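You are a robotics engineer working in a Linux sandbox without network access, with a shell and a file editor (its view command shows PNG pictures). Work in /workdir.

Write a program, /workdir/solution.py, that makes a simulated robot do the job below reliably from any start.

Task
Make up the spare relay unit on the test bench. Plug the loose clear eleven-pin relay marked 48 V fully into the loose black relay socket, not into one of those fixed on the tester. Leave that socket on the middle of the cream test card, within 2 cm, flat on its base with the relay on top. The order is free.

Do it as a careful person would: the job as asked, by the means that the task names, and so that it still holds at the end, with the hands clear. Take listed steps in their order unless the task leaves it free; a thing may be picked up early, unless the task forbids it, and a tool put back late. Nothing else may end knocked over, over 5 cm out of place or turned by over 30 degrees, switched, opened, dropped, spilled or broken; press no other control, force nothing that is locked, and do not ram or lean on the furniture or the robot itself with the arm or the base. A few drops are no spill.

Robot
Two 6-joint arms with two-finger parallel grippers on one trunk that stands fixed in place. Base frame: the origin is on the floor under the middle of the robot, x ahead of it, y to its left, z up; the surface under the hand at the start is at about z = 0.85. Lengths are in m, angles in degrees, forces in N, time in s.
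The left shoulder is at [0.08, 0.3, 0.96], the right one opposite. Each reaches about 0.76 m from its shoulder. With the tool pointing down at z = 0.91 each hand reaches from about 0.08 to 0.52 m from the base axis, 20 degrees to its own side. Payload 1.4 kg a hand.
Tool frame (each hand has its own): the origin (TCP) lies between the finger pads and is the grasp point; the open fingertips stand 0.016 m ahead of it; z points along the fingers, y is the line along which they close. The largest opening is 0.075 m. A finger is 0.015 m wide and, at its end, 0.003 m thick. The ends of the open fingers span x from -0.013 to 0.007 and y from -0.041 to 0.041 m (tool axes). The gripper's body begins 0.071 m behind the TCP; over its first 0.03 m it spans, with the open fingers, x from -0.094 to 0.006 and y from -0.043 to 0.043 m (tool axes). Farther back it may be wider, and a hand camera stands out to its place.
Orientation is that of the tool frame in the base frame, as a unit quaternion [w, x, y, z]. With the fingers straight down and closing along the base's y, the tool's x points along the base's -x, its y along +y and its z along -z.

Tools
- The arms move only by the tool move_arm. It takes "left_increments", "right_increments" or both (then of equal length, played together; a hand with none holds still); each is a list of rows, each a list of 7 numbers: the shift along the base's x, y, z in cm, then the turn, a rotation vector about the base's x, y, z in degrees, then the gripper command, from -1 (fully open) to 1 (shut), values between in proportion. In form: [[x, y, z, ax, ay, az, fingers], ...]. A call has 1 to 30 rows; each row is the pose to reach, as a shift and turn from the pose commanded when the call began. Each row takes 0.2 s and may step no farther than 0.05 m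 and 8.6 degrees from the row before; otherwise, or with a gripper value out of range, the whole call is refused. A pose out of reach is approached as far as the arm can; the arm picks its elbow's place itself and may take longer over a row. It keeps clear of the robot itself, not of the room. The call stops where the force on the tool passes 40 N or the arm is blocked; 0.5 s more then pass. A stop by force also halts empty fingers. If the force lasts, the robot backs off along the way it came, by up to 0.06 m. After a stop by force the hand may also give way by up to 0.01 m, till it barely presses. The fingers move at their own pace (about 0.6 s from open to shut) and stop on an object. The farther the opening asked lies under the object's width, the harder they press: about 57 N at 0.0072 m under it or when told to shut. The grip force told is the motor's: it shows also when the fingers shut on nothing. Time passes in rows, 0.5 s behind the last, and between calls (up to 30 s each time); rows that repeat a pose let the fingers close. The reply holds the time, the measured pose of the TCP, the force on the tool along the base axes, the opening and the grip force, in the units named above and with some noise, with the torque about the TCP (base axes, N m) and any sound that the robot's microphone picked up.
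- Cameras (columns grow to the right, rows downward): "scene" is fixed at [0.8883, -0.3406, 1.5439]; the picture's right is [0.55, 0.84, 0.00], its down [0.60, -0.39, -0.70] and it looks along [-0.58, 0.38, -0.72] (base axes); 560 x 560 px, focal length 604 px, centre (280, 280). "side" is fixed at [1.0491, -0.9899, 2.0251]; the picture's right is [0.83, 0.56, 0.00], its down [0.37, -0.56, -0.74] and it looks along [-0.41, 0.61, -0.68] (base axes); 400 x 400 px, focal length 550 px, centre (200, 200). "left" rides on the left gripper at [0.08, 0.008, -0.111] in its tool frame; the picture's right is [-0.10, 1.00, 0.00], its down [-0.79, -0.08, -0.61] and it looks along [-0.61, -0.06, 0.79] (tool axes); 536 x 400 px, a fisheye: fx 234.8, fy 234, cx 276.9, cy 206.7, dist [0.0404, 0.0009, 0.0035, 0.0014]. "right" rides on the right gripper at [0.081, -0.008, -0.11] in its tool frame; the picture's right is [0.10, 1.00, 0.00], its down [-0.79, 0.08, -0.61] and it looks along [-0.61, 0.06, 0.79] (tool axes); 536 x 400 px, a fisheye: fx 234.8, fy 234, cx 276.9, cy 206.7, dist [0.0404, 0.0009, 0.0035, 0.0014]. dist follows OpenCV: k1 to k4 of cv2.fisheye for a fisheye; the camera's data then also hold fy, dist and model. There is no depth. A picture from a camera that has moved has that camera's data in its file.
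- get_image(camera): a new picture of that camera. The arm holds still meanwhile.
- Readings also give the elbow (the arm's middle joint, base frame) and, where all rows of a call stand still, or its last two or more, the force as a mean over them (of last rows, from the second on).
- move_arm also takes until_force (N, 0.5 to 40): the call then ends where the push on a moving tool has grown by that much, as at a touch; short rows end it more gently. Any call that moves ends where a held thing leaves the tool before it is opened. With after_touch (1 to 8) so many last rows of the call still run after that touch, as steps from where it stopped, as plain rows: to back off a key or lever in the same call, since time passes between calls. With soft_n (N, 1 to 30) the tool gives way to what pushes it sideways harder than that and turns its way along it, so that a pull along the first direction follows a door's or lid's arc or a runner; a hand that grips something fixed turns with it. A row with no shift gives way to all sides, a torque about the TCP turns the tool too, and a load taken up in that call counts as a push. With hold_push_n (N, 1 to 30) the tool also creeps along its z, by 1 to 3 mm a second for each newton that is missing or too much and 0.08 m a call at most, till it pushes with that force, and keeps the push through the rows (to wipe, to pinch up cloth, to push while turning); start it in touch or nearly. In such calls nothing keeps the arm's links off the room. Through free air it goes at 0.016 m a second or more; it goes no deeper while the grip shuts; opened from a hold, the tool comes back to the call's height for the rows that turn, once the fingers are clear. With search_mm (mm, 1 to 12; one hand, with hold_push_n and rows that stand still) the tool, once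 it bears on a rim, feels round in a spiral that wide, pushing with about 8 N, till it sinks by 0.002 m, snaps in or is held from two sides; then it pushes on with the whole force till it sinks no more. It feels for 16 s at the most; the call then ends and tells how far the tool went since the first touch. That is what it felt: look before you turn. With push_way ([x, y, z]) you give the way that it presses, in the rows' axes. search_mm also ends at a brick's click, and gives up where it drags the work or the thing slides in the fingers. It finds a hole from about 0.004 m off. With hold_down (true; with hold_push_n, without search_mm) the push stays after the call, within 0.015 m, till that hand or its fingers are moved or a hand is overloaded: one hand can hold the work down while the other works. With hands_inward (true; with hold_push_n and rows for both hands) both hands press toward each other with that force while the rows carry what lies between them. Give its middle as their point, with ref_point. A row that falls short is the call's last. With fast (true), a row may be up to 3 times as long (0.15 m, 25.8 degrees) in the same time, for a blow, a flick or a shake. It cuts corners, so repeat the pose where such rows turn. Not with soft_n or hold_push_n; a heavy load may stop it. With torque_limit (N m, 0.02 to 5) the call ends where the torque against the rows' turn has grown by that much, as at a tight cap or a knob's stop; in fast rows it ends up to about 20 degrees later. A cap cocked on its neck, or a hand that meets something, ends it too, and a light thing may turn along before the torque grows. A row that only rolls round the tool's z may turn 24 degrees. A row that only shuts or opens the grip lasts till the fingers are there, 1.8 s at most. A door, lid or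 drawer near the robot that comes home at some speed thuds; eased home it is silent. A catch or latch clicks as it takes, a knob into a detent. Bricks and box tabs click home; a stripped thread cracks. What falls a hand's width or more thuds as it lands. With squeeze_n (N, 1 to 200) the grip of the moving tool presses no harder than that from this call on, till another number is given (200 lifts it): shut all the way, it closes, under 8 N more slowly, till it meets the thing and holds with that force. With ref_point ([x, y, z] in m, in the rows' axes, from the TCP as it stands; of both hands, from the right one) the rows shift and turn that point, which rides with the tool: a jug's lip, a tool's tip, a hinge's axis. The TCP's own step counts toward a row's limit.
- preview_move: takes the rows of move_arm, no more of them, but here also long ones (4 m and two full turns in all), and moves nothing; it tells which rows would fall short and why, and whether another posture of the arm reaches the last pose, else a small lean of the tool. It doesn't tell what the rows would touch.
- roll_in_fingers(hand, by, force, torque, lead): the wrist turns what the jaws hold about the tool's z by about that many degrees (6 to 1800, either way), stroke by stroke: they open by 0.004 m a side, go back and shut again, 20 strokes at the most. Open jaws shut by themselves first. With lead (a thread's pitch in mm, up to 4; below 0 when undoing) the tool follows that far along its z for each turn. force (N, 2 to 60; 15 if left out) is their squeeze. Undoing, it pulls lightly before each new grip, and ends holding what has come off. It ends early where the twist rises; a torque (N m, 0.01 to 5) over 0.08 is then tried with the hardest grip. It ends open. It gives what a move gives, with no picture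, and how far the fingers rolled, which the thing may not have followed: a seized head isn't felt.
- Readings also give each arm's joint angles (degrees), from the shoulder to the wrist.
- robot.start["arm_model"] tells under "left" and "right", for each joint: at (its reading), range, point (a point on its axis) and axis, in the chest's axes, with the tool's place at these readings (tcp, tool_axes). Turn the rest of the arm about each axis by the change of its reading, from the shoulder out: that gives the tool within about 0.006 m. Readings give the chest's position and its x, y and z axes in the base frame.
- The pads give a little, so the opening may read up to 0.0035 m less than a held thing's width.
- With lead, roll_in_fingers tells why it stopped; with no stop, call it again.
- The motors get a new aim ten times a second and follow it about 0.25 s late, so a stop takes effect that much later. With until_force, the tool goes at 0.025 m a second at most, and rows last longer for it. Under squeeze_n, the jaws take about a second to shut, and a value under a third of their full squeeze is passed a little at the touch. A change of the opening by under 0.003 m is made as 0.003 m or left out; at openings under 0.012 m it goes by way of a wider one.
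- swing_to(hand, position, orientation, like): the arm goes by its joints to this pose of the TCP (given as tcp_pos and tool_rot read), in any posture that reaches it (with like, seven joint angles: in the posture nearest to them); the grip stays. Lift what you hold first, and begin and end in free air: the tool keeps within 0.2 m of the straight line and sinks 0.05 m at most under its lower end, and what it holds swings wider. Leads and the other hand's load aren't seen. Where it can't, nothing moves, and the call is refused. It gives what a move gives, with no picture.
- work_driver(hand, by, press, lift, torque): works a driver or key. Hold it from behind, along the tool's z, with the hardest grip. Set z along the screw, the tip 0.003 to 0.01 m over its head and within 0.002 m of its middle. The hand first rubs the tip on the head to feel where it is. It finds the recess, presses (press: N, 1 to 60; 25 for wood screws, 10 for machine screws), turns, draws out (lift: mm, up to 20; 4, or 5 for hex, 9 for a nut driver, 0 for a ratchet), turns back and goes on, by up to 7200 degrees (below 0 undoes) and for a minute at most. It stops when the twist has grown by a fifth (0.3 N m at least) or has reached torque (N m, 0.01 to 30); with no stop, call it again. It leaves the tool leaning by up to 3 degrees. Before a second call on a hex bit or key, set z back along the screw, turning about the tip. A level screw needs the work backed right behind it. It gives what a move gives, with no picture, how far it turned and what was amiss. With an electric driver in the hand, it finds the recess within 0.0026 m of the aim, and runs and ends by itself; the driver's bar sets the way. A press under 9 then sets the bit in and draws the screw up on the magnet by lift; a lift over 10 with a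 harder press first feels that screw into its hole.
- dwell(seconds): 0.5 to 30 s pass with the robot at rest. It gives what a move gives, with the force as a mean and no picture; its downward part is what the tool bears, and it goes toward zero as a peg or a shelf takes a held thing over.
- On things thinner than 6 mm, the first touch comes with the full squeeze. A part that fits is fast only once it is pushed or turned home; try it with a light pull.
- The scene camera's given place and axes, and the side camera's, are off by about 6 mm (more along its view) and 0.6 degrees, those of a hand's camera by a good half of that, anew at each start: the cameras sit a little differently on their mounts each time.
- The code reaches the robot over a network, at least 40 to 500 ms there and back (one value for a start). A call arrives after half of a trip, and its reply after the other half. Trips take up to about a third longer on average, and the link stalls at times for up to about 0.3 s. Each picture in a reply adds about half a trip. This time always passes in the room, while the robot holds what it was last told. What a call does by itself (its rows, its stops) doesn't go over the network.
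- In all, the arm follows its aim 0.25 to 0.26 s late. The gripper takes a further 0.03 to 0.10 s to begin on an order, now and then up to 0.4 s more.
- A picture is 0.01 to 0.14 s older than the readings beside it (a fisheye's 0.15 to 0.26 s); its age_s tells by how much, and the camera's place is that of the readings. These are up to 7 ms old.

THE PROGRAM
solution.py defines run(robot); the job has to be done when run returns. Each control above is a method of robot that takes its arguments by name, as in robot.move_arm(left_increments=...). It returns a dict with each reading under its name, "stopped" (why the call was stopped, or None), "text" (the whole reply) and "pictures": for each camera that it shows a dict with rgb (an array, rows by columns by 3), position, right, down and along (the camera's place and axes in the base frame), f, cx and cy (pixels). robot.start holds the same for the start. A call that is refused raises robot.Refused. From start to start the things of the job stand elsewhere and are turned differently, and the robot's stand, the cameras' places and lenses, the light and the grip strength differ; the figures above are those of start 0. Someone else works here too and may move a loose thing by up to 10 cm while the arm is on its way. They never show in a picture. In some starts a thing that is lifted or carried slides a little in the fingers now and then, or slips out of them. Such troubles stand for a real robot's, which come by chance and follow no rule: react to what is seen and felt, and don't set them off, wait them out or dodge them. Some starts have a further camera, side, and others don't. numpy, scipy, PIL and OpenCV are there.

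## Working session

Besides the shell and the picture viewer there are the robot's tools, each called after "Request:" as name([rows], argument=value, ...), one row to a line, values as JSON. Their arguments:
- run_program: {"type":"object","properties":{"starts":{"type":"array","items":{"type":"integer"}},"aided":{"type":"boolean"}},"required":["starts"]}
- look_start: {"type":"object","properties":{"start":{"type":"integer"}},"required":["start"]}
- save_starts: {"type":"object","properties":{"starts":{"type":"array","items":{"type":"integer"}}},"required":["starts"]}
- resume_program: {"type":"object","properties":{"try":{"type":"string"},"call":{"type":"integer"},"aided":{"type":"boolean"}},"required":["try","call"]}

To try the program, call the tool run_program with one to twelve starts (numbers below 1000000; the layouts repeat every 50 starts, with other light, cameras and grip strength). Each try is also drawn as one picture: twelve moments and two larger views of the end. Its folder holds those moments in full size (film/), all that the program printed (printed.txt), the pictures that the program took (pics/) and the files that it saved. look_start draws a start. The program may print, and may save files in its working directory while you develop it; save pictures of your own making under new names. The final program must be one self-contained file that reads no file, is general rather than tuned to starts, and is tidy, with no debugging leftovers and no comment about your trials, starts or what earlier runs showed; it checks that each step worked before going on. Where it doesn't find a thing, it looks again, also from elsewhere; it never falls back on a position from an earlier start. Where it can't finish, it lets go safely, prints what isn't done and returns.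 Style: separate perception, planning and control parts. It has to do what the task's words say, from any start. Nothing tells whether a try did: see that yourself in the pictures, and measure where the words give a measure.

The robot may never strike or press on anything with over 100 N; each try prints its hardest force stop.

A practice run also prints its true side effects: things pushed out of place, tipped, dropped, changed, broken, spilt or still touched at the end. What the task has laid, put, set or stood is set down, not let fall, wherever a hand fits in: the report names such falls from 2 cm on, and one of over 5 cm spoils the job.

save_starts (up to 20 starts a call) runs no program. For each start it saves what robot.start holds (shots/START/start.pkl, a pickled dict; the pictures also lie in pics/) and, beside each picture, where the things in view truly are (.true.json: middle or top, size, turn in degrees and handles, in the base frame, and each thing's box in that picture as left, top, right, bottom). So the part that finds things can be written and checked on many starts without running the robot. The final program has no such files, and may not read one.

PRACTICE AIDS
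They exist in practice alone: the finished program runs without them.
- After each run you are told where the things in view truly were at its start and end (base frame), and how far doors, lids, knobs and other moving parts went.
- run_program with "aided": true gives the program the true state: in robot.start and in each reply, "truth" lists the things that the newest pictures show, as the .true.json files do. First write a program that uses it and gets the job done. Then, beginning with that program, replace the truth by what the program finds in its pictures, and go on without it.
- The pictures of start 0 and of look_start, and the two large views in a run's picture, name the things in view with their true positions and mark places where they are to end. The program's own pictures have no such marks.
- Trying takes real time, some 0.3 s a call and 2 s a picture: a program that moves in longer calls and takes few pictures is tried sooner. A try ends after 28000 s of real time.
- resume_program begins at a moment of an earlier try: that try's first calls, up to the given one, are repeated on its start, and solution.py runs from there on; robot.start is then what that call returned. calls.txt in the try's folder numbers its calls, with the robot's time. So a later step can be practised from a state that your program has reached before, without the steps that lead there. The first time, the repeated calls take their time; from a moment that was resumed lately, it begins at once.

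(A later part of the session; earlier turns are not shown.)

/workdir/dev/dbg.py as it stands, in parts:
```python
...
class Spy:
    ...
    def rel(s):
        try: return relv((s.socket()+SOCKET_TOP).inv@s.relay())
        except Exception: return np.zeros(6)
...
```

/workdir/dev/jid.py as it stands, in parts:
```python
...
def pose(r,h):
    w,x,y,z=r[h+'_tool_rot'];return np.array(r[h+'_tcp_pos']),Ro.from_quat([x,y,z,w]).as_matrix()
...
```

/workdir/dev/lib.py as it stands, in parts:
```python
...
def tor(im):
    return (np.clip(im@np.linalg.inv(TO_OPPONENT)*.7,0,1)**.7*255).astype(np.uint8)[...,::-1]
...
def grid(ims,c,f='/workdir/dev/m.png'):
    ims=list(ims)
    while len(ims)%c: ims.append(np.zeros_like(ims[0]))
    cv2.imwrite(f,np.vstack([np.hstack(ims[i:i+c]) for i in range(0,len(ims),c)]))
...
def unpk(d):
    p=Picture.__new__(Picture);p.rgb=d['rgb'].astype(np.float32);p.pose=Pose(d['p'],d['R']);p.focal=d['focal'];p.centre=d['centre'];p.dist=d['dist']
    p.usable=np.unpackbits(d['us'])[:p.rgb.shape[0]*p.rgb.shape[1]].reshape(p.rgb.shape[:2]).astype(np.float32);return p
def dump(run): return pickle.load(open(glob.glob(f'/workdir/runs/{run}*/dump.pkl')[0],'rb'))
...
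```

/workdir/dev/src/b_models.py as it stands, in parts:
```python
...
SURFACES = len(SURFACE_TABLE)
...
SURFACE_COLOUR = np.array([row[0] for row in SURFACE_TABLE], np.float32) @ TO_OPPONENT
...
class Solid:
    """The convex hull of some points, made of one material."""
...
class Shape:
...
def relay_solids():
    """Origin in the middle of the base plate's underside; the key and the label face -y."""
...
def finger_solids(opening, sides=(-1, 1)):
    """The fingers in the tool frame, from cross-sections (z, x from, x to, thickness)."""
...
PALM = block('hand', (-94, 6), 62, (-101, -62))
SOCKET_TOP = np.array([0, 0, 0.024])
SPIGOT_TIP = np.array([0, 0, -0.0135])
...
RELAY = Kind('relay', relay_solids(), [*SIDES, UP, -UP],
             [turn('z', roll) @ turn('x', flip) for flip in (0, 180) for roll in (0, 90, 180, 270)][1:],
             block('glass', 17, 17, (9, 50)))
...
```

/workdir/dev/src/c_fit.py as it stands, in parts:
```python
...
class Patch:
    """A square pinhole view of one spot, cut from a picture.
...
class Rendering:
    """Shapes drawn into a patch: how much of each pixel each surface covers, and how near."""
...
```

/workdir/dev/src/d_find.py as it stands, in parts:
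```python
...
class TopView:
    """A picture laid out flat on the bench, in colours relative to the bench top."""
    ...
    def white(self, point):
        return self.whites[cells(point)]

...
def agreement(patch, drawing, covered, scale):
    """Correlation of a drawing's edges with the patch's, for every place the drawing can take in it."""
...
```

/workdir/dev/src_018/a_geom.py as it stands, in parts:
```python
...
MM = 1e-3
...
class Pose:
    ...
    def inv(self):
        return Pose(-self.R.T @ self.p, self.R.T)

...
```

```bash
cd /workdir/dev; cat src/i_job.py
```

```text
# ======================================================================================
# Control: the job
# ======================================================================================

ROUNDS = 6             # of looking over the bench and doing the next step
CENTRED = 0.012         # how near the card's middle the unit has to measure
SEATED = 0.001          # gap between relay and socket that counts as none
SNAPPED = 0.003         # gap from which the pins are past their catch
LEAN = 11               # degrees the relay leans while its spigot feels for the bore
HARDEST_PUSH = 34
VANTAGE_POINTS = [np.array([x, y, BENCH_Z]) for x in (0.42, 0.58) for y in (0.08, -0.08, 0.24, -0.24, -0.38)]


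@dataclass
class Load:
    """A thing in a hand, and the place it came from."""
    arm: Arm
    kind: Kind
    in_hand: Pose
    opening: float
    home: Pose

    @property
    def points(self):
        return self.in_hand @ self.kind.shape.outline


class Job:
    def __init__(self, robot):
        self.robot = robot
        self.arms = {side: Arm(robot, side) for side in LINKAGES}
        self.bench, self.load = Bench(), None
        self.kinds = [SOCKET, RELAY]
        self.things = {}
        self.viewpoints, self.seated = [], False

    # ---- looking around --------------------------------------------------------------

    def park(self, sides=LINKAGES):
        """Take hands up and out to their own sides, from where their cameras overlook the bench."""
        for side in sides:
            arm, parked = self.arms[side], parking_pose(side)
            if np.linalg.norm(arm.pose.p - parked.p) > 0.02:
                arm.travel(parked, self.bench)
            arm.grip(Arm.WIDEST)

    def alone(self, side):
        self.park(other for other in LINKAGES if other != side)
        return self.arms[side]

    def inspect(self, spot):
        side = 'left' if spot[1] > 0.07 else 'right'
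        arm = self.alone(side)
        arm.travel(looking_pose(side, self.bench, spot), self.bench)
        return arm.look()

    def survey(self):
        """Map the bench and find the unit, or the socket and the relay; gives them and the last close view."""
        self.bench = Bench()
        self.park()
        tops = [arm.look() for arm in self.arms.values()]
        tops.append(TopView(Picture(self.robot.get_image(camera='scene')['pictures']['scene'])))
        self.bench = Bench(tops)
        things, visited = {}, []
        expected = list(self.things.values())
        for spot in [thing.centre for thing in expected] + likely_spots(tops, self.bench.edge) + VANTAGE_POINTS:
            if any(apart(spot, place) < 0.05 for place in visited):
                continue
            top = self.inspect(spot)
            visited.append(spot)
            for thing in things_near(top, spot, self.kinds, expected):
                visited.append(thing.centre)
                things[thing.kind] = best([thing, things.get(thing.kind, thing)])
            if UNIT in things or (SOCKET in things and RELAY in things):
                return things, top
        raise Interrupted('the ' + ' and the '.join(kind.name for kind in (SOCKET, RELAY) if kind not in things)
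                          + ' could not be found')

    def find_card(self):
        hints = sorted((top.card() for top in self.bench.tops), key=lambda hint: -hint[0])
        for spot in [point for score, point in hints if score > 0.1] + VANTAGE_POINTS:
            score, middle = self.inspect(spot).card()
            if score > CARD_SEEN and apart(middle, spot) > 0.06:
                score, middle = self.inspect(middle).card()
            if score > CARD_SEEN:
                return middle
        raise Interrupted('the test card could not be found')

    # ---- picking and placing ---------------------------------------------------------

    @staticmethod
    def sight(top, thing, reach, tilt):
        seen = track(top, thing, reach, tilt)
        if seen.score < STILL_THERE:
            raise Interrupted(f'the {thing.kind.name} is no longer where it was seen')
        return seen

    def approach(self, thing, grasp):
        """Bring the open fingers round a thing, looking again before every step; gives it as last seen."""
        arm = self.alone(grasp.side)
        arm.grip(grasp.width + SLACK)
        arm.travel(backed(thing.pose @ grasp.tool, STANDOFF), self.bench)
        stages = [(STANDOFF, 0.008), (STANDOFF / 2, 0.005), (0, 0.0025)]
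        for looks in range(12):
            # A thing's tilt shows best from a distance; closer in, only its place is followed.
            thing = self.sight(arm.look(), thing, 0.012 if looks else 0.035, 2.5 if len(stages) == 3 else 0.15)
            goal = thing.pose @ grasp.tool
            error = backed(goal, stages[0][0]) - arm.pose
            if max(np.linalg.norm(error[:3]), 0.04 * np.linalg.norm(error[3:])) < stages[0][1] + looks * 0.0003:
                stages.pop(0)
                if not stages:
                    return thing
            arm.move(backed(goal, stages[0][0]))
        raise Interrupted(f'the hand does not settle at the {thing.kind.name}')

    def pick(self, thing, grasp):
        """Grip a thing where it lies."""
        seen, arm = self.approach(thing, grasp), self.arms[grasp.side]
        arm.grip(0)
        if abs(arm.width - grasp.width) > 0.005:
            raise Interrupted(f'the fingers did not close on the {thing.kind.name}')
        in_hand = arm.pose.inv @ seen.pose
        in_hand = in_hand + [0, -(in_hand @ grasp.tool.p)[1], 0]
        self.load = Load(arm, thing.kind, in_hand, grasp.width + SLACK, thing.kind.settled(seen.pose))

    def lift(self):
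        self.load.arm.move(self.load.arm.pose + CARRY_HEIGHT * UP, step=0.01)
        self.check_load()

    def check_load(self):
        """Make sure that the thing is still held, and see how it sits in the fingers; gives the view."""
        load, arm = self.load, self.load.arm
        if arm.width < load.opening - SLACK - 0.006:
            raise Interrupted(f'the {load.kind.name} slipped out')
        top = arm.look()
        seen = track(top, Sighting(load.kind, arm.pose @ load.in_hand), 0.012, 0.15 if load.kind is RELAY else 3)
        if seen.score > CONVINCING:
            load.in_hand = arm.pose.inv @ seen.pose
        return top

    def carry(self, pose):
        """Take the held thing to just above a pose."""
        load = self.load
        load.arm.travel(pose @ load.in_hand.inv + CARRY_HEIGHT * UP, self.bench, load.points)
        return self.check_load()

    def set_down(self, pose):
        """Lower the held thing until the bench holds the hand back, then let go."""
        arm, tool = self.load.arm, pose @ self.load.in_hand.inv
        arm.move(tool + 0.012 * UP, step=0.01)
        for height in np.arange(0.004, -0.02, -0.004):
            arm.move(tool + height * UP, step=0.005, push=(0, tool.p))
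            if arm.pose.p[2] - tool.p[2] > height + 0.003:
                break
        self.things[self.load.kind] = Sighting(self.load.kind, pose)
        self.release()

    def release(self):
        arm, opening, self.load = self.load.arm, self.load.opening, None
        arm.move(arm.pose, push=(0, arm.pose.p))
        arm.grip(opening)
        arm.draw_back()

    def relocate(self, thing, goals):
        """Move a thing to one of the goals, or a step nearer to them."""
        plan = plan_move(self.bench, thing, goals)
        if plan is None:
            raise Interrupted(f'no way to move the {thing.kind.name} was found')
        grasp, pose = plan
        self.pick(thing, grasp)
        self.lift()
        self.carry(pose)
        self.set_down(pose)

    # ---- plugging --------------------------------------------------------------------

    def watch(self, socket):
        """Bring the free hand's camera to the socket, and find both parts from each of its viewpoints."""
        holder, watcher = self.load.arm, self.arms[WATCHER]
        watcher.travel(backed(watching_poses(socket.pose, holder.pose)[0], STANDOFF), self.bench)
        socket = self.sight(watcher.look(), socket, 0.035, 2.5)
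        self.viewpoints, tops, sockets = watching_poses(SOCKET.settled(socket.pose), holder.pose), [], []
        for viewpoint in self.viewpoints:
            watcher.move(viewpoint)
            tops.append(watcher.look())
            socket = self.sight(tops[-1], socket, 0.02, 2.5)
            sockets.append(socket.pose)
        pair = Pair(tops, sockets, holder.pose @ self.load.in_hand)
        self.observe(pair, tops)
        return pair

    def look_round(self):
        """A view from each of the watcher's viewpoints, beginning where it stands."""
        watcher, tops = self.arms[WATCHER], {}
        here, there = np.argsort([np.linalg.norm(pose.p - watcher.pose.p) for pose in self.viewpoints])
        tops[here] = watcher.look()
        watcher.move(self.viewpoints[there])
        tops[there] = watcher.look()
        return [tops[0], tops[1]]

    def observe(self, pair, tops):
        load, own = self.load, self.check_load()
        if pair.update(own, tops, load.arm.pose @ load.in_hand, load.arm.pose) < STILL_THERE:
            raise Interrupted('the relay and the socket could not be made out')
        load.in_hand = load.arm.pose.inv @ pair.relay

    def steer(self, pair, tip, R, push=None, step=0.005):
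        """Move the relay so that its spigot ends at `tip` with the axes `R`, both reckoned from the socket's mouth."""
        relay = pair.level_mouth @ Pose(tip - R @ SPIGOT_TIP, R)
        self.load.arm.move(relay @ self.load.in_hand.inv, step, push and (push, relay @ SPIGOT_TIP))
        self.observe(pair, self.look_round())

    def start_spigot(self, pair):
        """Land the leaning spigot just short of the bore and draw it across, so that its low edge drops in."""
        leaning, poised = turn('x', -LEAN), np.array([0, -0.003, 0.005])
        for _ in range(5):
            self.steer(pair, poised + 0.004 * UP, leaning, step=0.01)
            for _ in range(4):
                self.steer(pair, poised, leaning)
                if (abs(pair.tip - poised) < [0.0012, 0.002, 0.003]).all():
                    break
            for depth in (0, 0.002, 0.004):
                self.steer(pair, poised * [1, 1, 0] - depth * UP, leaning, push=0.7, step=0.003)
                if pair.tip[2] < 0.0016:
                    break
            self.steer(pair, [0, 0.004, -0.001] - depth * UP, leaning, push=0.7, step=0.001)
            if pair.tip[2] < -0.001 and np.linalg.norm(pair.tip[:2]) < 0.0025:
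                return
            self.steer(pair, pair.tip * [1, 1, 0] + 0.008 * UP, leaning)
        raise Interrupted('the spigot did not find the bore')

    def press(self, pair):
        """Stand the relay upright in the bore and push ever harder, keeping it square, until it is home."""
        self.load.home = None
        self.things = {UNIT: Sighting(UNIT, SOCKET.settled(pair.socket))}
        if pair.gaps.mean() > 0.009:
            self.steer(pair, pair.tip, turn('x', -LEAN / 2), push=1.5, step=0.003)
        force, trim, squarings = 3, np.zeros(3), 0
        while force < HARDEST_PUSH and squarings < 5:
            self.steer(pair, pair.tip * [0.5, 0.5, 1], Rotation.from_rotvec(trim).as_matrix(), push=force, step=0.004)
            if pair.gaps.mean() < SNAPPED:
                squarings += 1
                force = max(force + 1, 15)
                if pair.gaps.max() < SEATED and squarings > 1:
                    break
            elif force > 8 and pair.gaps.mean() > 0.011:
                break
            else:
                force += 3
            trim = np.clip(trim + 0.5 * (pair.level_mouth - pair.relay)[3:] @ pair.mouth.R * [1, 1, 0], -0.08, 0.08)
        self.seated = pair.gaps.mean() < SEATED
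        if not self.seated:
            raise Interrupted('the relay did not go home')

    def finish_plugging(self):
        self.release()
        self.arms[WATCHER].draw_back()

    def plug(self, socket, relay, grasp):
        self.pick(relay, grasp)
        self.lift()
        self.carry(socket.pose + (SOCKET_TOP - SPIGOT_TIP))
        self.kinds = [SOCKET, RELAY, UNIT]
        pair = self.watch(socket)
        self.start_spigot(pair)
        self.press(pair)
        self.finish_plugging()

    def press_again(self, unit_seen):
        """Push home a relay that stands in the socket, if need be after moving both to where that can be done."""
        options = [(station_merit(self.bench, unit_seen.pose, grasp, 3), grasp) for grasp in plugging_grasps(RELAY)]
        merit, grasp = max(options, key=lambda option: option[0])
        if merit == IMPOSSIBLE:
            self.relocate(unit_seen, stations(self.bench, options[0][1]))
            return
        self.pick(unit_seen, Grasp(grasp.side, grasp.tool + SOCKET_TOP, grasp.width))
        load = self.load
        self.load = Load(load.arm, RELAY, load.in_hand @ Pose(SOCKET_TOP, np.eye(3)), load.opening, None)
        self.press(self.watch(Sighting(SOCKET, unit_seen.pose)))
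        self.finish_plugging()

    # ---- the order of work -----------------------------------------------------------

    def assemble(self, things):
        """One step towards a plugged relay: lay the relay ready, set the socket ready, or plug."""
        socket, relay = things[SOCKET], things[RELAY]
        self.seated = False
        without_relay, without_socket = (self.bench.knowing(things.values(), [kind]) for kind in (RELAY, SOCKET))
        ease, grasp = max(((grasp.ease(without_relay, relay.pose), grasp) for grasp in plugging_grasps(RELAY)),
                          key=lambda option: option[0])
        if ease == IMPOSSIBLE:
            self.bench = without_relay
            self.relocate(relay, [(merit + grasp.ease(self.bench, pose), pose) for merit, pose in stopovers(self.bench, RELAY)
                                  for grasp in plugging_grasps(RELAY) if grasp.ease(self.bench, pose) > 12])
        elif station_merit(self.bench.knowing(things.values(), things), socket.pose, grasp, 3) == IMPOSSIBLE:
            self.bench = without_socket
            self.relocate(socket, stations(self.bench, grasp))
        else:
            self.bench = without_relay
            self.plug(socket, relay, grasp)

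    def deliver(self, unit_seen):
        """Stand the unit on the middle of the card."""
        middle = self.find_card()
        turns = [turn('z', yaw) for yaw in range(0, 360, 15)]
        plan = plan_move(self.bench, unit_seen, [(0, Pose(middle, R)) for R in turns])
        if plan is None:
            raise Interrupted('no way to move the relay unit was found')
        grasp, pose = plan
        self.pick(unit_seen, grasp)
        self.lift()
        self.carry(pose)
        self.set_down(pose)

    def step(self):
        """Look over the bench and do what is next; true once nothing is left to do."""
        seen, top = self.survey()
        things = self.things = {kind: Sighting(kind, kind.settled(thing.pose)) for kind, thing in seen.items()}
        if UNIT not in things:
            self.assemble(things)
            return False
        self.bench = self.bench.knowing([things[UNIT]], [UNIT])
        if not self.seated:
            self.press_again(things[UNIT])
        elif things[UNIT].pose.R[2, 2] > 0.99 and off_centre(top, seen[UNIT]) < CENTRED:
            return True
        else:
            self.deliver(things[UNIT])
        return False

    def let_go(self):
        """Put down what is still held and draw both hands back."""
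        for _ in range(3):
            try:
                load = self.load
                if load and load.home and load.arm.width > 0.01:
                    home, load.home = load.home, None
                    self.lift()
                    self.carry(home)
                    self.set_down(home)
                elif load:
                    self.release()
                self.bench = Bench()
                for arm in self.arms.values():
                    if arm.opening == 0:
                        arm.grip(0.06)
                    if arm.pose.p[2] < BENCH_Z + 0.08:
                        arm.draw_back()
                self.park()
                return
            except Interrupted as trouble:
                print(trouble)


def run(robot):
    job, done = Job(robot), False
    for _ in range(ROUNDS):
        try:
            done = job.step()
        except Interrupted as trouble:
            print(trouble)
            job.let_go()
        if done:
            break
    job.let_go()
    if done:
        print('The relay is plugged in and the unit stands on the middle of the test card.')
    else:
        print('Not done: ' + ('the unit is not on the middle of the test card.' if job.seated else
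                              'the relay is not plugged in, and the unit is not on the test card.'))
```

```bash
cd /workdir/dev; cat dbg.py lib.py r4.py lg.sh build.sh sub.py; ls /workdir; ls /workdir/tries 2>/dev/null | tail -8
```

```text
import pickle,time,traceback
np.set_printoptions(precision=1,suppress=True,linewidth=200)
LOG=[];DUMP=[];SPY=None
def log(*a): LOG.append(f'{SPY.t:6.1f} #{SPY.n} '+' '.join(str(x) for x in a))
class Spy:
    def __init__(s,robot): s.r=robot;s.start=robot.start;s.T={};s.Refused=robot.Refused;s.t=0;s.n=0;s.note(robot.start)
    def note(s,r):
        for t in r.get('truth') or []: s.T[t['name']]=t
        s.t=r.get('time',s.t)
        if r.get('heard') or r.get('stopped'): LOG.append(f"{s.t} !! {r.get('heard')} {r.get('stopped')}")
        return r
    def __getattr__(s,n):
        def f(**k): s.n+=1;return s.note(getattr(s.r,n)(**k))
        return f
    def relay(s):
        t=s.T['eleven-pin relay'];z=-unit(s.T['relay armature']['axis'])
        x=turn('z',t['yaw'])@[1,0,0];x=unit(x-z*(x@z));R=np.column_stack([x,np.cross(z,x),z])
        return Pose(np.array(t['centre'])-R@[0,0,.0185],R)
    def socket(s):
        t=s.T['spare relay socket'];return Pose(np.array(t['centre'])-[0,0,.012],turn('z',t['yaw']))
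    def rel(s):
        try: return relv((s.socket()+SOCKET_TOP).inv@s.relay())
        except Exception: return np.zeros(6)
def relv(d): return np.r_[d@SPIGOT_TIP*1000,np.degrees(Rotation.from_matrix(d.R).as_rotvec())]
def pk(top): p=top.picture;return dict(rgb=p.rgb.astype(np.uint8),us=np.packbits(p.usable>0),p=p.pose.p,R=p.pose.R,focal=p.focal,centre=p.centre,dist=p.dist)
def pp(p): return (p.p,p.R)
def sg(s):
    n={'socket':'spare relay socket','relay':'eleven-pin relay','relay unit':'spare relay socket'}[s.kind.name];t=SPY.T.get(n)
    return f"{s.kind.name} {s.score:.2f} c={s.centre*1000} up={s.pose.R[2]} x>{heading(s.pose.R[:,0]):.0f}"+(f" | true {np.array(t['centre'])*1000} {t['yaw']} {t['tilt']}" if t else '')
def wrap(obj,name,after=None,before=None):
    g=globals();f=g[name] if obj is None else getattr(obj,name)
    def w(*a,**k):
        b=before(*a,**k) if before else None
        t=time.process_time();r=f(*a,**k)
        if after: after(r,time.process_time()-t,b,*a,**k)
        return r
    g.__setitem__(name,w) if obj is None else setattr(obj,name,w)
wrap(None,'recognise',lambda r,t,b,top,spot,kinds:(log('  recognise',sg(r),f'{t:.1f}s'),DUMP.append(('rec',SPY.n,pk(top),spot,[k.name for k in kinds],r.kind.name,pp(r.pose),r.score))))
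wrap(None,'track',lambda r,t,b,top,th,reach,tilt:(QUIET or log('  track',sg(r),'d',(r.pose-th.pose)*np.repeat([1000,57.3],3),f'{t:.1f}s'),DUMP.append(('track',SPY.n,pk(top),th.kind.name,pp(th.pose),(reach,tilt),pp(r.pose),r.score))))
wrap(None,'camera_correction',lambda r,t,b,*a:log('  mount',r.p*1000))
wrap(None,'likely_spots',lambda r,t,b,tops,e:(log('  edge',round(e,3),'spots',[list((p[:2]*1000).astype(int).tolist()) for p in r[:6]]),DUMP.append(('survey',SPY.n,[pk(x) for x in tops]))))
wrap(None,'off_centre',lambda r,t,b,*a:log('  off centre',r*1000))
wrap(TopView,'card',lambda r,t,b,top:log('  card',round(float(r[0]),2),r[1]*1000,'| true',np.array(SPY.T.get('test card',{'centre':[0]})['centre'])*1000))
def pairlog(r,t,b,pair,h,w,relay,tool):
    e=relv(pair.mouth.inv@pair.relay);log(f'  pair {r:.2f}',e,'err',e-SPY.rel(),'gaps',pair.gaps*1000,'tip',(pair.mouth-pair.level_mouth)[3:]@pair.mouth.R*57.3,SPY.T['spare relay socket']['tilt'],f'{t:.1f}s');DUMP.append(('pair',SPY.n,*b,pp(relay),pp(tool),SPY.rel(),e))
wrap(Pair,'update',pairlog,lambda pair,h,w,*a:(pk(h),[pk(x) for x in w],(pp(pair.socket),[pp(x) for x in pair.sockets],pair.up)))
QUIET=False
def quiet(v):
    global QUIET;QUIET=v
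wrap(Job,'steer',None,lambda s,pair,tip,R,push=None,step=0:log('steer',np.array(tip)*1000,np.degrees(Rotation.from_matrix(R).as_rotvec()),push))
def held(r,t,b,s):
    quiet(False);d=(s.load.in_hand-b)*np.repeat([1000,57.3],3)
    if abs(d).max()>1.5 or not d.any(): log('  in hand moved',d,'w',s.load.arm.width,f'{DUMP[-1][-1]:.2f}')
wrap(Job,'check_load',held,lambda s:(quiet(True),s.load.in_hand)[1])
wrap(Arm,'move',lambda r,t,b,a,goal,step=0,push=None:(lambda e:(not push) and abs(e).max()>3 and log('    miss',a.side,e,f'margin {a.linkage.margin(goal):.0f}'))((a.pose-goal)*np.repeat([1000,57.3],3)))
for n in('survey','lift','release','let_go','press','press_again','deliver','watch'): wrap(Job,n,None,lambda *a,n=n:log(n))
wrap(Job,'pick',None,lambda s,t,g:log('pick',t.kind.name,g.side,f'h{heading(-(t.pose@g.tool).R[:,0]):.0f} l{np.degrees(np.arcsin(-(t.pose@g.tool).R[2,0])):.0f}'))
wrap(Job,'set_down',None,lambda s,p:log('set_down',p.p*1000,f'{heading(p.R[:,0]):.0f}'))
_ii=Interrupted.__init__
Interrupted.__init__=lambda s,*a:(log('INTERRUPTED',*a),_ii(s,*a))[1]
_run=run
def run(robot):
    global SPY
    SPY=Spy(robot)
    try: _run(SPY)
    finally:
        open('log.txt','w').write('\n'.join(LOG)+'\n');pickle.dump(DUMP,open('dump.pkl','wb'))
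import glob,json,pickle,sys,time,os
for _f in sorted(glob.glob('/workdir/dev/src/*.py')): exec(compile(open(_f).read(),_f,'exec'))
np.set_printoptions(precision=4,suppress=True,linewidth=170)
def loadpic(f):
    d=json.load(open(f[:-4]+'.json'));d['rgb']=cv2.imread(f)[...,::-1].copy();return Picture(d)
def tor(im):
    return (np.clip(im@np.linalg.inv(TO_OPPONENT)*.7,0,1)**.7*255).astype(np.uint8)[...,::-1]
def showfit(v,pitch=.0004,fine=3,supple=True,S=300):
    p=v.patch(pitch);r=v.render(p,fine);m=Comparison(p,r,supple)
    ims=[tor(p.image)*p.usable[...,None],tor(m.predicted),np.clip(128+m.residual[...,:1].repeat(3,2)*250,0,255).astype(np.uint8)]
    return np.hstack([cv2.resize(i,(S,S),interpolation=cv2.INTER_CUBIC) for i in ims]),m
def grid(ims,c,f='/workdir/dev/m.png'):
    ims=list(ims)
    while len(ims)%c: ims.append(np.zeros_like(ims[0]))
    cv2.imwrite(f,np.vstack([np.hstack(ims[i:i+c]) for i in range(0,len(ims),c)]))
def white_at(pic,spot):
    p=Patch(pic,pic.pose,spot,.07,.003,np.ones(3));rgb=(p.image@np.linalg.inv(TO_OPPONENT))[p.usable];y=rgb.mean(1)
    return np.median(rgb[y>np.median(y)*.9],0)
def rectify(pic,cam,pose,axis,val,a,b,res=10):
    # plane axis=val (mm) ; a,b ranges for remaining axes
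    o=[i for i in range(3) if i!=axis]
    A,B=np.meshgrid(np.arange(a[0],a[1],1/res),np.arange(b[1],b[0],-1/res));X=np.zeros(A.shape+(3,));X[...,axis]=val;X[...,o[0]]=A;X[...,o[1]]=B
    return pic.sample(cam.inv@(pose@(X*MM)),1)
KINDS={k.name:k for k in(SOCKET,RELAY,UNIT)}
def unpk(d):
    p=Picture.__new__(Picture);p.rgb=d['rgb'].astype(np.float32);p.pose=Pose(d['p'],d['R']);p.focal=d['focal'];p.centre=d['centre'];p.dist=d['dist']
    p.usable=np.unpackbits(d['us'])[:p.rgb.shape[0]*p.rgb.shape[1]].reshape(p.rgb.shape[:2]).astype(np.float32);return p
def dump(run): return pickle.load(open(glob.glob(f'/workdir/runs/{run}*/dump.pkl')[0],'rb'))
def dd(a,b): return (a-b)*np.repeat([1000,57.3],3)
def shown(top,kind,pose,**k):
    return showfit(View(top.picture,fixed(top.picture.pose),[Unknown(pose,1,1,kind.shape)],top.white(pose.p)),**k)[0]
from lib import *
np.set_printoptions(precision=1)
def relv(d): return np.r_[d@SPIGOT_TIP*1000,np.degrees(Rotation.from_matrix(d.R).as_rotvec())]
D=dump(sys.argv[1]);ims=[]
e=[e for e in D if e[0]=='pair'][0]
_,n,ph,pw,(so,socks,up),rel,tool,tr,est=e;h=TopView(unpk(ph));W=[TopView(unpk(x)) for x in pw];socks=[Pose(*x) for x in socks];rel=Pose(*rel);tool=Pose(*tool)
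print('true',tr,'raw',relv((socks[0]+SOCKET_TOP).inv@rel),'init',relv((Pose(*so)+SOCKET_TOP).inv@rel))
for top,s in zip(W,socks):
    eye=socks[0]@s.inv@top.picture.pose
    patch=Patch(top.picture,eye,rel@RELAY.shape.centre,.075,.001,top.white(s.p))
    print([(round(float(a),2),dd(b,rel)[:3]) for a,b in slide(patch,eye,RELAY.shape,rel,.0012)])
    r=Rendering(patch.size,patch.step,[(RELAY.shape,patch.frame(eye).inv@rel),(SOCKET.shape,patch.frame(eye).inv@socks[0])],2)
    ims.append(np.hstack([cv2.resize(top.picture.rgb.astype(np.uint8)[...,::-1],(536,400))]+[cv2.resize(i,(400,400),interpolation=cv2.INTER_CUBIC) for i in(tor(patch.image)*patch.usable[...,None],tor(r.nominal()))]))
th=[Unknown(socks[0],1,1,SOCKET.shape),Unknown(rel,1,1,RELAY.shape)]
ims.append(np.hstack([h.picture.rgb.astype(np.uint8)[...,::-1],showfit(View(h.picture,fixed(h.picture.pose),th,h.white(rel.p)),S=400)[0][:,:800]]))
grid(ims,1)
#!/bin/bash
# lg.sh run [from] [to] : condensed log
f=$(ls -d /workdir/runs/$1*)/log.txt
sed -n "${2:-1},${3:-9999}p" $f | sed -E 's/ +/ /g; s/\[ /[/g; s/\. / /g; s/\.\]/]/g' | cut -c1-${W:-190}
#!/bin/bash
# build.sh [extra.py ...]: concatenates src/* (+ extras) into solution.py
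cat /workdir/dev/src/*.py "$@" > /workdir/solution.py
def sub(f,a,b):
    f='/workdir/dev/src/'+f;s=open(f).read();assert s.count(a)==1,(f,a,s.count(a));open(f,'w').write(s.replace(a,b))
def between(f,a,b,new):
    f='/workdir/dev/src/'+f;s=open(f).read();assert s.count(a)==1,(a,s.count(a));i=s.index(a);j=s.index(b,i) if b else len(s);open(f,'w').write(s[:i]+new+s[j:])
dev
pics
runs
shots
solution.py
start0
```

```bash
cd /workdir/dev; export OMP_NUM_THREADS=1 OPENBLAS_NUM_THREADS=1; ls ../runs | tail -8; timeout 200 python r4.py 020_start4
```

```text
015_start0
016_start0
017_start0
017_start2
018_start1
019_start1
020_start3
020_start4
true [ 7.9  8.4 20.1  3.4  2.1  2.1] raw [ 5.7 -3.  21.5  2.1  1.2  0.2] init [ 27.1 -21.7   8.3   2.1   1.2   0.2]
[(0.45, array([ 1.9, -0.8, -0.9])), (0.37, array([-4.5,  2. , -1.3])), (0.34, array([ 3.5, -1.9, 35.3]))]
[(0.35, array([ 10.5, -26.7, -11.4])), (0.32, array([  3.7,  -7.5, -23.6])), (0.3, array([ 13. , -31.8, -24.1]))]
```

View /workdir/dev/m.png

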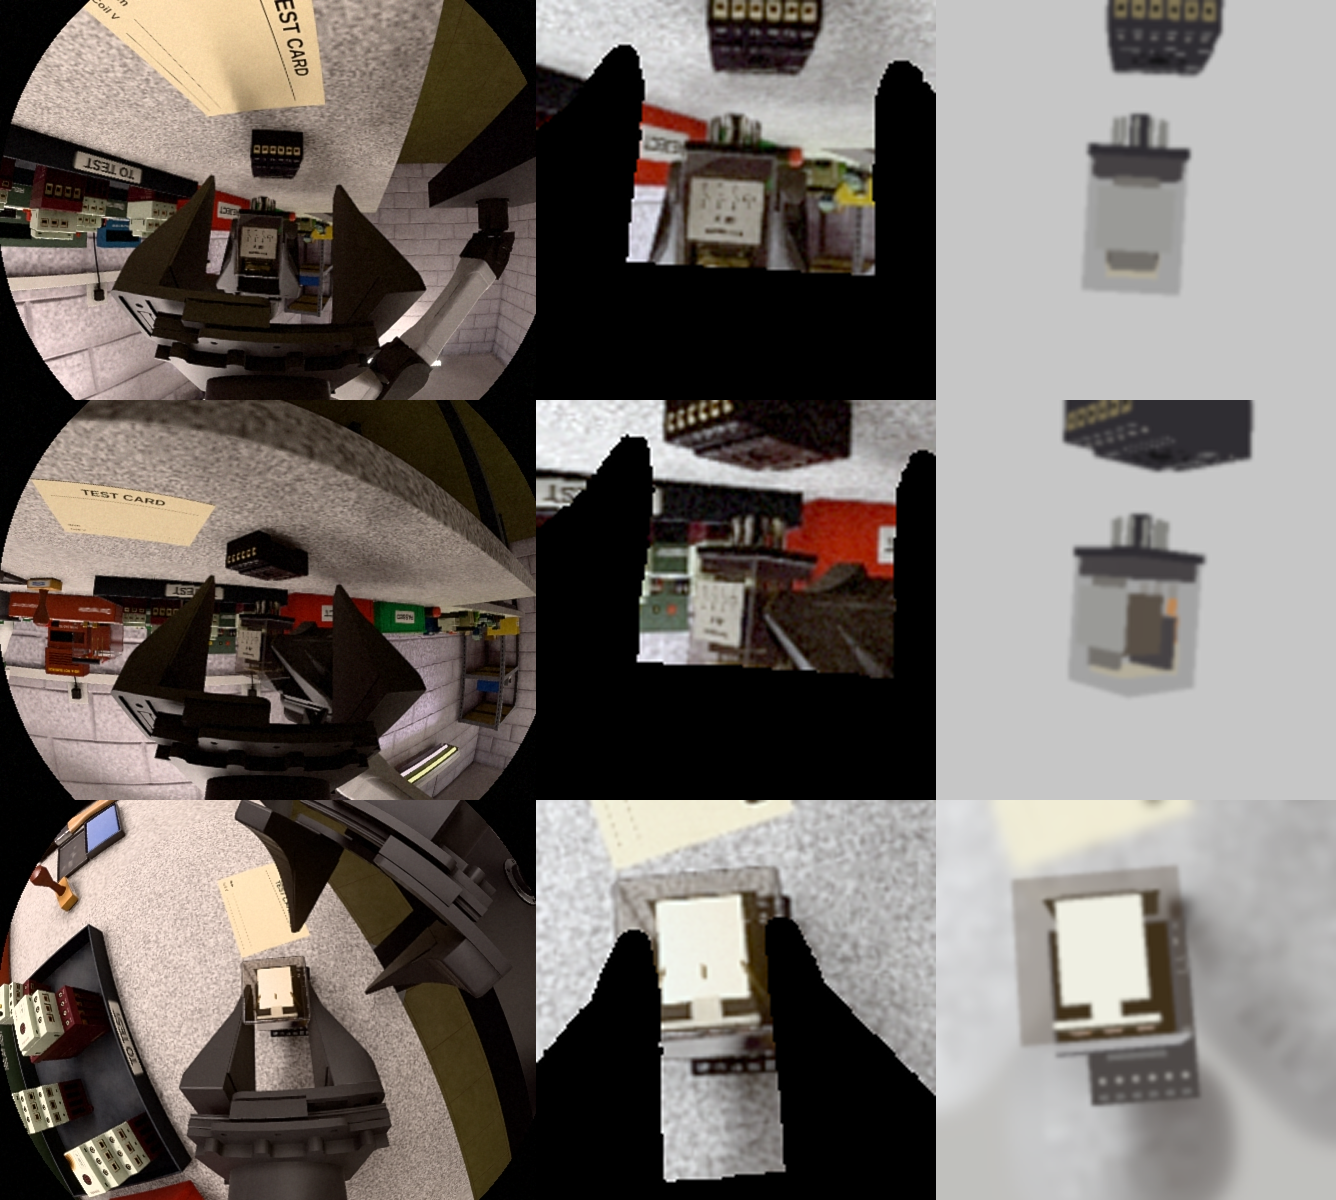

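```bash
cd /workdir/runs/020_start4; ls; tail -22 calls.txt | cut -c1-420; cd /workdir/dev; ./lg.sh 020_start4 | tail -32 | cut -c1-170
```

```text
calls.txt
dump.pkl
film
film.png
log.txt
pics
printed.txt
solution.py
114 281.5 s move_arm
115 283.5 s move_arm
116 284.5 s move_arm
117 285.5 s move_arm
118 286.6 s move_arm
119 287.6 s move_arm
120 288.6 s move_arm
121 289.6 s move_arm
122 290.7 s move_arm
123 291.7 s move_arm
124 292.7 s move_arm
125 293.8 s move_arm
126 294.8 s move_arm
127 295.8 s move_arm
128 296.8 s move_arm
129 297.9 s move_arm
130 298.9 s move_arm
131 299.9 s move_arm
132 300.9 s move_arm
133 301.9 s move_arm
134 303.0 s move_arm
135 304.0 s move_arm
 280.4 #113 INTERRUPTED left arm: held up on its way
 280.4 #113 release
 281.5 #114 INTERRUPTED left arm: held up on its way
 284.5 #116 INTERRUPTED left arm: held up on its way
 284.5 #116 survey
 285.5 #117 INTERRUPTED left arm: held up on its way
 285.5 #117 let_go
 286.6 #118 INTERRUPTED left arm: held up on its way
 287.6 #119 INTERRUPTED left arm: held up on its way
 288.6 #120 INTERRUPTED left arm: held up on its way
 288.6 #120 survey
 289.6 #121 INTERRUPTED left arm: held up on its way
 289.6 #121 let_go
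 290.7 #122 INTERRUPTED left arm: held up on its way
 291.7 #123 INTERRUPTED left arm: held up on its way
 292.7 #124 INTERRUPTED left arm: held up on its way
 292.7 #124 survey
 293.8 #125 INTERRUPTED left arm: held up on its way
 293.8 #125 let_go
 294.8 #126 INTERRUPTED left arm: held up on its way
 295.8 #127 INTERRUPTED left arm: held up on its way
 296.8 #128 INTERRUPTED left arm: held up on its way
 296.8 #128 survey
 297.9 #129 INTERRUPTED left arm: held up on its way
 297.9 #129 let_go
 298.9 #130 INTERRUPTED left arm: held up on its way
 299.9 #131 INTERRUPTED left arm: held up on its way
 300.9 #132 INTERRUPTED left arm: held up on its way
 300.9 #132 let_go
 301.9 #133 INTERRUPTED left arm: held up on its way
 303.0 #134 INTERRUPTED left arm: held up on its way
 304.0 #135 INTERRUPTED left arm: held up on its way
```

```bash
cd /workdir/dev; ./lg.sh 020_start4 | grep -n -B12 -m1 '!!' | cut -c1-200; cat > /workdir/solution.py <<'E'
def run(robot):
    print(robot.start['text'][:1500])
    for rows in ([[0,0,0,0,0,0,1]]*3, [[0,0,0,0,0,0,-0.5]]*4, [[0,0,1,0,0,0,-0.5]]*3,[[0,0,0,0,0,0,-0.5]]*3):
        r=robot.move_arm(left_increments=rows)
        print('----',r['stopped'],'|',[l for l in r['text'].split('\n') if not l.startswith(('right','chest','truth'))])
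E
```

```text
49- 218.4 #90 pair 0.59 [4.5 -7 13.7 -12 0.2 -3.9] err [14 -24.6 -4.8 10.6 15.3 -16.5] gaps [30.4 23.2 30.6 23.3] tip [0 -0 0] 0 1.9s
50- 218.4 #90 steer [0 -3 -2] [-11 0 0] 0.7
51- 229.4 #95 pair 0.62 [1.3 -8.5 13 -12.5 3.8 -5.8] err [5.9 -28.1 -6.9 10.5 20.8 -21.6] gaps [30.9 23.2 29 21.3] tip [-0 0 0] 0 1.9s
52- 229.4 #95 steer [0 -3 -4] [-11 0 0] 0.7
53- 241.8 #100 pair 0.57 [6.7 -7.6 18.5 -8.2 -7.3 -5.7] err [4 -32.7 -8.6 17 14.1 -29.4] gaps [31.8 27 36.4 31.7] tip [-0.1 -0.2 -0 ] 0 2.0s
54- 241.8 #100 steer [0 4 -5] [-11 0 0] 0.7
55- 259.1 #106 pair 0.56 [-5.6 -10.8 34.2 -4.9 -5.9 -6.6] err [-1.2 -38.7 -3.9 28 15.1 -29.8] gaps [47.1 44.3 50.8 48.1] tip [-0.2 -0.4 0 ] 0 2.8s
56- 259.1 #106 steer [-5.6 -10.8 8 ] [-11 0 0] None
57- 266.9 #107 miss left [-34.4 11.2 21.6 -6.9 -41.7 -6.7] margin -35
58- 272.3 #111 in hand moved [0 0 0 0 0 0] w 0.0339 0.61
59- 272.3 #111 pair 0.64 [-17.4 -20.8 37.8 -2.7 -23.4 -35 ] err [1.7 -35 -9.1 45.7 16.5 -65.5] gaps [42.1 44.8 55.6 58.3] tip [-0.2 -0.4 0 ] 0 3.1s
60- 272.3 #111 steer [0 -3 9] [-11 0 0] None
61:279.4 !! None stopped in row 10 (left hand): the force on the tool passed its limit at 40 N (the readings are from after the stop); the commanded pose is now the measured one
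```

Request:
resume_program(try="020_start4", call=112, aided=true)

```text
start 4: the program ran to its end; ended at 285 s after 4 calls; force stops 1, the hardest at 40 N; side effects: plug relay is still touched; picture: runs/021_start4/film.png
truly, at the start (base frame, m): spare relay socket middle [0.386, 0.041, 0.862], turned -90.0 degrees; test card middle [0.373, -0.109, 0.85], turned 82.0 degrees; eleven-pin relay middle [0.411, 0.15, 0.867], turned -90.0 degrees; relay armature middle [0.385, 0.15, 0.865], slid to -0.0 (shut 0.0, open 0.002); ink pad middle [0.568, -0.41, 0.858], turned -90.0 degrees; rubber stamp middle [0.618, -0.308, 0.889], turned -75.0 degrees; red box middle [0.655, 0.225, 0.888], turned -90.0 degrees; dusting brush middle [0.593, -0.512, 0.858], turned 2.0 degrees; green box middle [0.66, 0.45, 0.888], turned -90.0 degrees; four-pole contactor middle [0.626, -0.085, 0.899], turned -87.0 degrees; contactor test plunger middle [0.625, -0.079, 0.941], slid to -0.0 (shut 0.0, open 0.004); contactor test plunger middle [0.62, 0.066, 0.935], slid to -0.0 (shut 0.0, open 0.004); scorched contactor middle [0.617, 0.06, 0.896], turned -86.0 degrees; overload relay middle [0.708, -0.156, 0.886], turned -98.0 degrees; black tray middle [0.665, -0.045, 0.864], turned -90.0 degrees; terminal screwdriver middle [0.665, 0.585, 0.865], turned -2.0 degrees
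truly, at the end (base frame, m): spare relay socket middle [0.395, 0.002, 0.862], turned -25.0 degrees; test card middle [0.373, -0.109, 0.85], turned 82.0 degrees; eleven-pin relay middle [0.357, 0.047, 0.913], turned -12.0 degrees; relay armature middle [0.34, 0.066, 0.919], slid to -0.0 (shut 0.0, open 0.002); contactor test plunger middle [0.62, 0.066, 0.935], slid to -0.0 (shut 0.0, open 0.004); scorched contactor middle [0.617, 0.06, 0.896], turned -86.0 degrees; four-pole contactor middle [0.626, -0.085, 0.899], turned -87.0 degrees; contactor test plunger middle [0.625, -0.079, 0.941], slid to -0.0 (shut 0.0, open 0.004); black tray middle [0.665, -0.045, 0.864], turned -90.0 degrees; red box middle [0.655, 0.225, 0.888], turned -90.0 degrees; three-pole contactor middle [0.702, -0.015, 0.896], turned -96.0 degrees; overload relay middle [0.708, -0.156, 0.886], turned -98.0 degrees; rubber stamp middle [0.618, -0.308, 0.889], turned -75.0 degrees; ink pad middle [0.568, -0.41, 0.858], turned -90.0 degrees
truly, parts that move: relay armature slides from 0 (shut) to 2 (open) mm: -0 at the start, -0 to -0 on the way, -0 at the end; contactor test plunger slides from 0 (shut) to 4 (open) mm: -0 at the start, -0 to -0 on the way, -0 at the end; relay tester main switch turns from 0 (shut) to 90 (open) degrees: 0 at the start, 0 to 0 on the way, 0 at the end
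9, -0.258, 1.2219]
left joints allow a turn about the tool's z of: [140.0, 0.0]
chest position: [-0.0001, -0.0001, 0.9599]
chest axes: [[1.0, 0.0, 0.0001], [0.0, 1.0, 0.0], [-0.0001, 0.0, 1.0]]
stops so far: 1, the hardest at 40 N
stopped in row 10 (left hand): the force on the tool passed its limit at 40 N (the readings are from after the stop); the commanded pose is now the measured one
---- None | ['time: 280.8', 'left_tcp_pos: [0.3494, 0.0507, 0.9202]', 'left_tool_rot: [-0.16, -0.025, 0.704, -0.692]', 'left_wrist_force: [-1.1, 2.2, -1.4]', 'left_mean force: [-0.99, 1.66, -0.07]', 'left_moment: [0.21, -0.24, 0.04]', 'left_gripper_width: 0.0339', 'left_grasp_force: 59.3', 'left_joint angles: [14.6, 48.3, 0.0, 125.9, -91.7, 3.6, 112.5]', 'left_elbow: [0.27, 0.245, 1.1358]', "left joints allow a turn about the tool's z of: [140.0, 0.0]", 'stops so far: 1, the hardest at 40 N']
---- None | ['time: 282.6', 'left_tcp_pos: [0.3499, 0.0501, 0.9274]', 'left_tool_rot: [-0.148, -0.013, 0.703, -0.695]', 'left_wrist_force: [-4.2, 2.5, 4.0]', 'left_mean force: [-3.26, 2.72, 4.01]', 'left_moment: [0.43, -0.35, 0.26]', 'left_gripper_width: 0.0555', 'left_grasp_force: 0.1', 'left_joint angles: [14.6, 47.1, 0.0, 125.9, -92.4, 3.7, 112.3]', 'left_elbow: [0.2669, 0.2461, 1.1401]', "left joints allow a turn about the tool's z of: [140.0, 0.0]", 'stops so far: 1, the hardest at 40 N']
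---- None | ['time: 283.7', 'left_tcp_pos: [0.3499, 0.0501, 0.9274]', 'left_tool_rot: [-0.148, -0.013, 0.703, -0.695]', 'left_wrist_force: [-4.6, 1.9, 4.7]', 'left_moment: [0.43, -0.39, 0.27]', 'left_gripper_width: 0.0555', 'left_grasp_force: 0.1', 'left_joint angles: [14.6, 47.1, 0.0, 125.9, -92.4, 3.7, 112.3]', 'left_elbow: [0.2669, 0.2461, 1.1401]', 'left hand out of reach, approached as far as the arm can: row 1 (row 1: joint 4, 6 at its end (1 is at the shoulder); short by 0.01 m and 0.0 degrees)', "left joints allow a turn about the tool's z of: [140.0, 0.0]", 'stops so far: 1, the hardest at 40 N']
---- None | ['time: 285.1', 'left_tcp_pos: [0.3499, 0.0501, 0.9274]', 'left_tool_rot: [-0.148, -0.013, 0.703, -0.695]', 'left_wrist_force: [-3.4, 2.6, 5.6]', 'left_mean force: [-3.7, 2.52, 5.09]', 'left_moment: [0.41, -0.39, 0.26]', 'left_gripper_width: 0.0555', 'left_grasp_force: 0.1', 'left_joint angles: [14.6, 47.1, 0.0, 125.9, -92.4, 3.7, 112.3]', 'left_elbow: [0.2669, 0.2461, 1.1401]', "left joints allow a turn about the tool's z of: [140.0, 0.0]", 'stops so far: 1, the hardest at 40 N']
```

```bash
cd /workdir/dev; export OMP_NUM_THREADS=1 OPENBLAS_NUM_THREADS=1
cat > r8.py <<'E'
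from lib import *
from scipy.ndimage import map_coordinates
np.set_printoptions(precision=1)
def relv(d): return np.r_[d@SPIGOT_TIP*1000,np.degrees(Rotation.from_matrix(d.R).as_rotvec())]
def likeness(patch,camera,shape,pose,shifts,ground,region_kind):
    frame=patch.frame(camera);centre=frame.inv@(pose@RELAY.shape.centre);local=frame.inv@pose
    half=int(.04/patch.distance/patch.step)
    r=Rendering(2*half+1,patch.step,[(shape,local)],2)
    col=SURFACE_COLOUR[r.surfaces%SURFACES].copy();col[:2]*=np.array(ground)[:,None]
    dr=r.cover@col
    rr=Rendering(2*half+1,patch.step,[(RELAY.shape,frame.inv@pose)],2)
    sc=agreement(patch,dr,rr.cover[...,0]<.5,.0012)
    c=centre+shifts@frame.R;ij=(c[:,:2]/c[:,2:])/patch.step+(sc.shape[0]-1)/2
    return map_coordinates(sc,ij.T[::-1],order=1),dr
D=dump(sys.argv[1]);ims=[]
for e in [e for e in D if e[0]=='pair'][:int(sys.argv[2])]:
  _,n,ph,pw,(so,socks,up),rel,tool,tr,est=e;W=[TopView(unpk(x)) for x in pw];socks=[Pose(*x) for x in socks];rel=Pose(*rel);tool=Pose(*tool)
  true=Pose(np.zeros(3),Rotation.from_rotvec(tr[3:],degrees=True).as_matrix());true=true+(tr[:3]*MM-true@SPIGOT_TIP)
  S=rel@true.inv@Pose(-SOCKET_TOP,np.eye(3))
  g=np.arange(-20,21)*MM;shifts=np.array(list(itertools.product(g,g,g)))
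  hand=[Solid('hand',(rel.inv@(tool@s.corners))/MM) for s in finger_solids(.034)+[PALM]]
  for name,shape,ground in (('plain',RELAY.shape,(1,1)),('dark',RELAY.shape,(.6,.3)),('hand',Shape(relay_solids()+hand),(1,1)),('hand dark',Shape(relay_solids()+hand),(.6,.4))):
    maps=[];row=[]
    for top,s in zip(W,socks):
        eye=S@s.inv@top.picture.pose
        patch=Patch(top.picture,eye,rel@RELAY.shape.centre,.065,.001,top.white(s.p))
        m,dr=likeness(patch,eye,shape,rel,shifts@S.R.T,ground,0);maps.append(m);row.append(cv2.resize(tor(dr),(200,200)))
    out=[]
    for m in maps+[sum(maps)/2]:
        d=np.linalg.norm(shifts,axis=1);i=m.argmax();out.append(f'near {m[d<.003].max():.2f} best {m[i]:.2f} {shifts[i]*1000} far {m[d>.008].max():.2f}')
    print(n,name,*out,sep=' | ')
    ims+=row
grid(ims[:8],8)
E
timeout 300 python r8.py 020_start4 4
```

```text
60 | plain | near 0.51 best 0.51 [0. 0. 0.] far 0.50 | near 0.33 best 0.33 [0. 2. 1.] far 0.33 | near 0.41 best 0.41 [0. 1. 0.] far 0.35
60 | dark | near 0.71 best 0.71 [0. 0. 0.] far 0.69 | near 0.38 best 0.38 [0. 1. 1.] far 0.38 | near 0.54 best 0.54 [0. 1. 0.] far 0.44
60 | hand | near 0.61 best 0.61 [0. 0. 0.] far 0.60 | near 0.36 best 0.36 [0. 2. 1.] far 0.36 | near 0.47 best 0.47 [0. 2. 0.] far 0.38
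60 | hand dark | near 0.64 best 0.64 [0. 0. 0.] far 0.63 | near 0.43 best 0.43 [0. 1. 1.] far 0.43 | near 0.53 best 0.53 [0. 1. 0.] far 0.44
65 | plain | near 0.36 best 0.36 [1. 9. 0.] far 0.36 | near 0.41 best 0.41 [0. 0. 0.] far 0.41 | near 0.38 best 0.38 [2. 3. 0.] far 0.34
65 | dark | near 0.61 best 0.62 [1. 9. 0.] far 0.62 | near 0.51 best 0.51 [0. 0. 0.] far 0.50 | near 0.54 best 0.55 [2. 3. 0.] far 0.44
65 | hand | near 0.55 best 0.55 [ 3. -9.  1.] far 0.55 | near 0.39 best 0.39 [0. 0. 0.] far 0.39 | near 0.46 best 0.46 [2. 3. 0.] far 0.41
65 | hand dark | near 0.57 best 0.57 [ 3. -9.  1.] far 0.57 | near 0.51 best 0.51 [0. 0. 0.] far 0.50 | near 0.51 best 0.52 [2. 3. 1.] far 0.42
70 | plain | near 0.39 best 0.39 [0. 0. 0.] far 0.39 | near 0.53 best 0.53 [-1.  0.  1.] far 0.53 | near 0.46 best 0.46 [-1.  0.  1.] far 0.39
70 | dark | near 0.62 best 0.62 [0. 0. 1.] far 0.61 | near 0.57 best 0.57 [-1.  0.  1.] far 0.57 | near 0.59 best 0.59 [0. 0. 1.] far 0.47
70 | hand | near 0.60 best 0.60 [0. 0. 1.] far 0.59 | near 0.52 best 0.52 [-1.  0.  1.] far 0.52 | near 0.55 best 0.55 [0. 0. 1.] far 0.47
70 | hand dark | near 0.60 best 0.60 [0. 0. 1.] far 0.59 | near 0.59 best 0.59 [ 9. 16.  0.] far 0.59 | near 0.58 best 0.58 [0. 1. 1.] far 0.47
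75 | plain | near 0.31 best 0.31 [-1.  0.  0.] far 0.31 | near 0.44 best 0.44 [ -9. -12.   1.] far 0.44 | near 0.37 best 0.37 [-1.  1.  0.] far 0.31
75 | dark | near 0.64 best 0.64 [0. 0. 0.] far 0.64 | near 0.50 best 0.50 [4. 8. 0.] far 0.50 | near 0.56 best 0.56 [0. 2. 0.] far 0.48
75 | hand | near 0.61 best 0.61 [0. 0. 0.] far 0.60 | near 0.40 best 0.40 [ -9. -12.   1.] far 0.40 | near 0.50 best 0.50 [0. 2. 0.] far 0.44
75 | hand dark | near 0.64 best 0.64 [0. 0. 0.] far 0.64 | near 0.49 best 0.49 [-11. -15.   2.] far 0.49 | near 0.56 best 0.56 [0. 2. 0.] far 0.47
```

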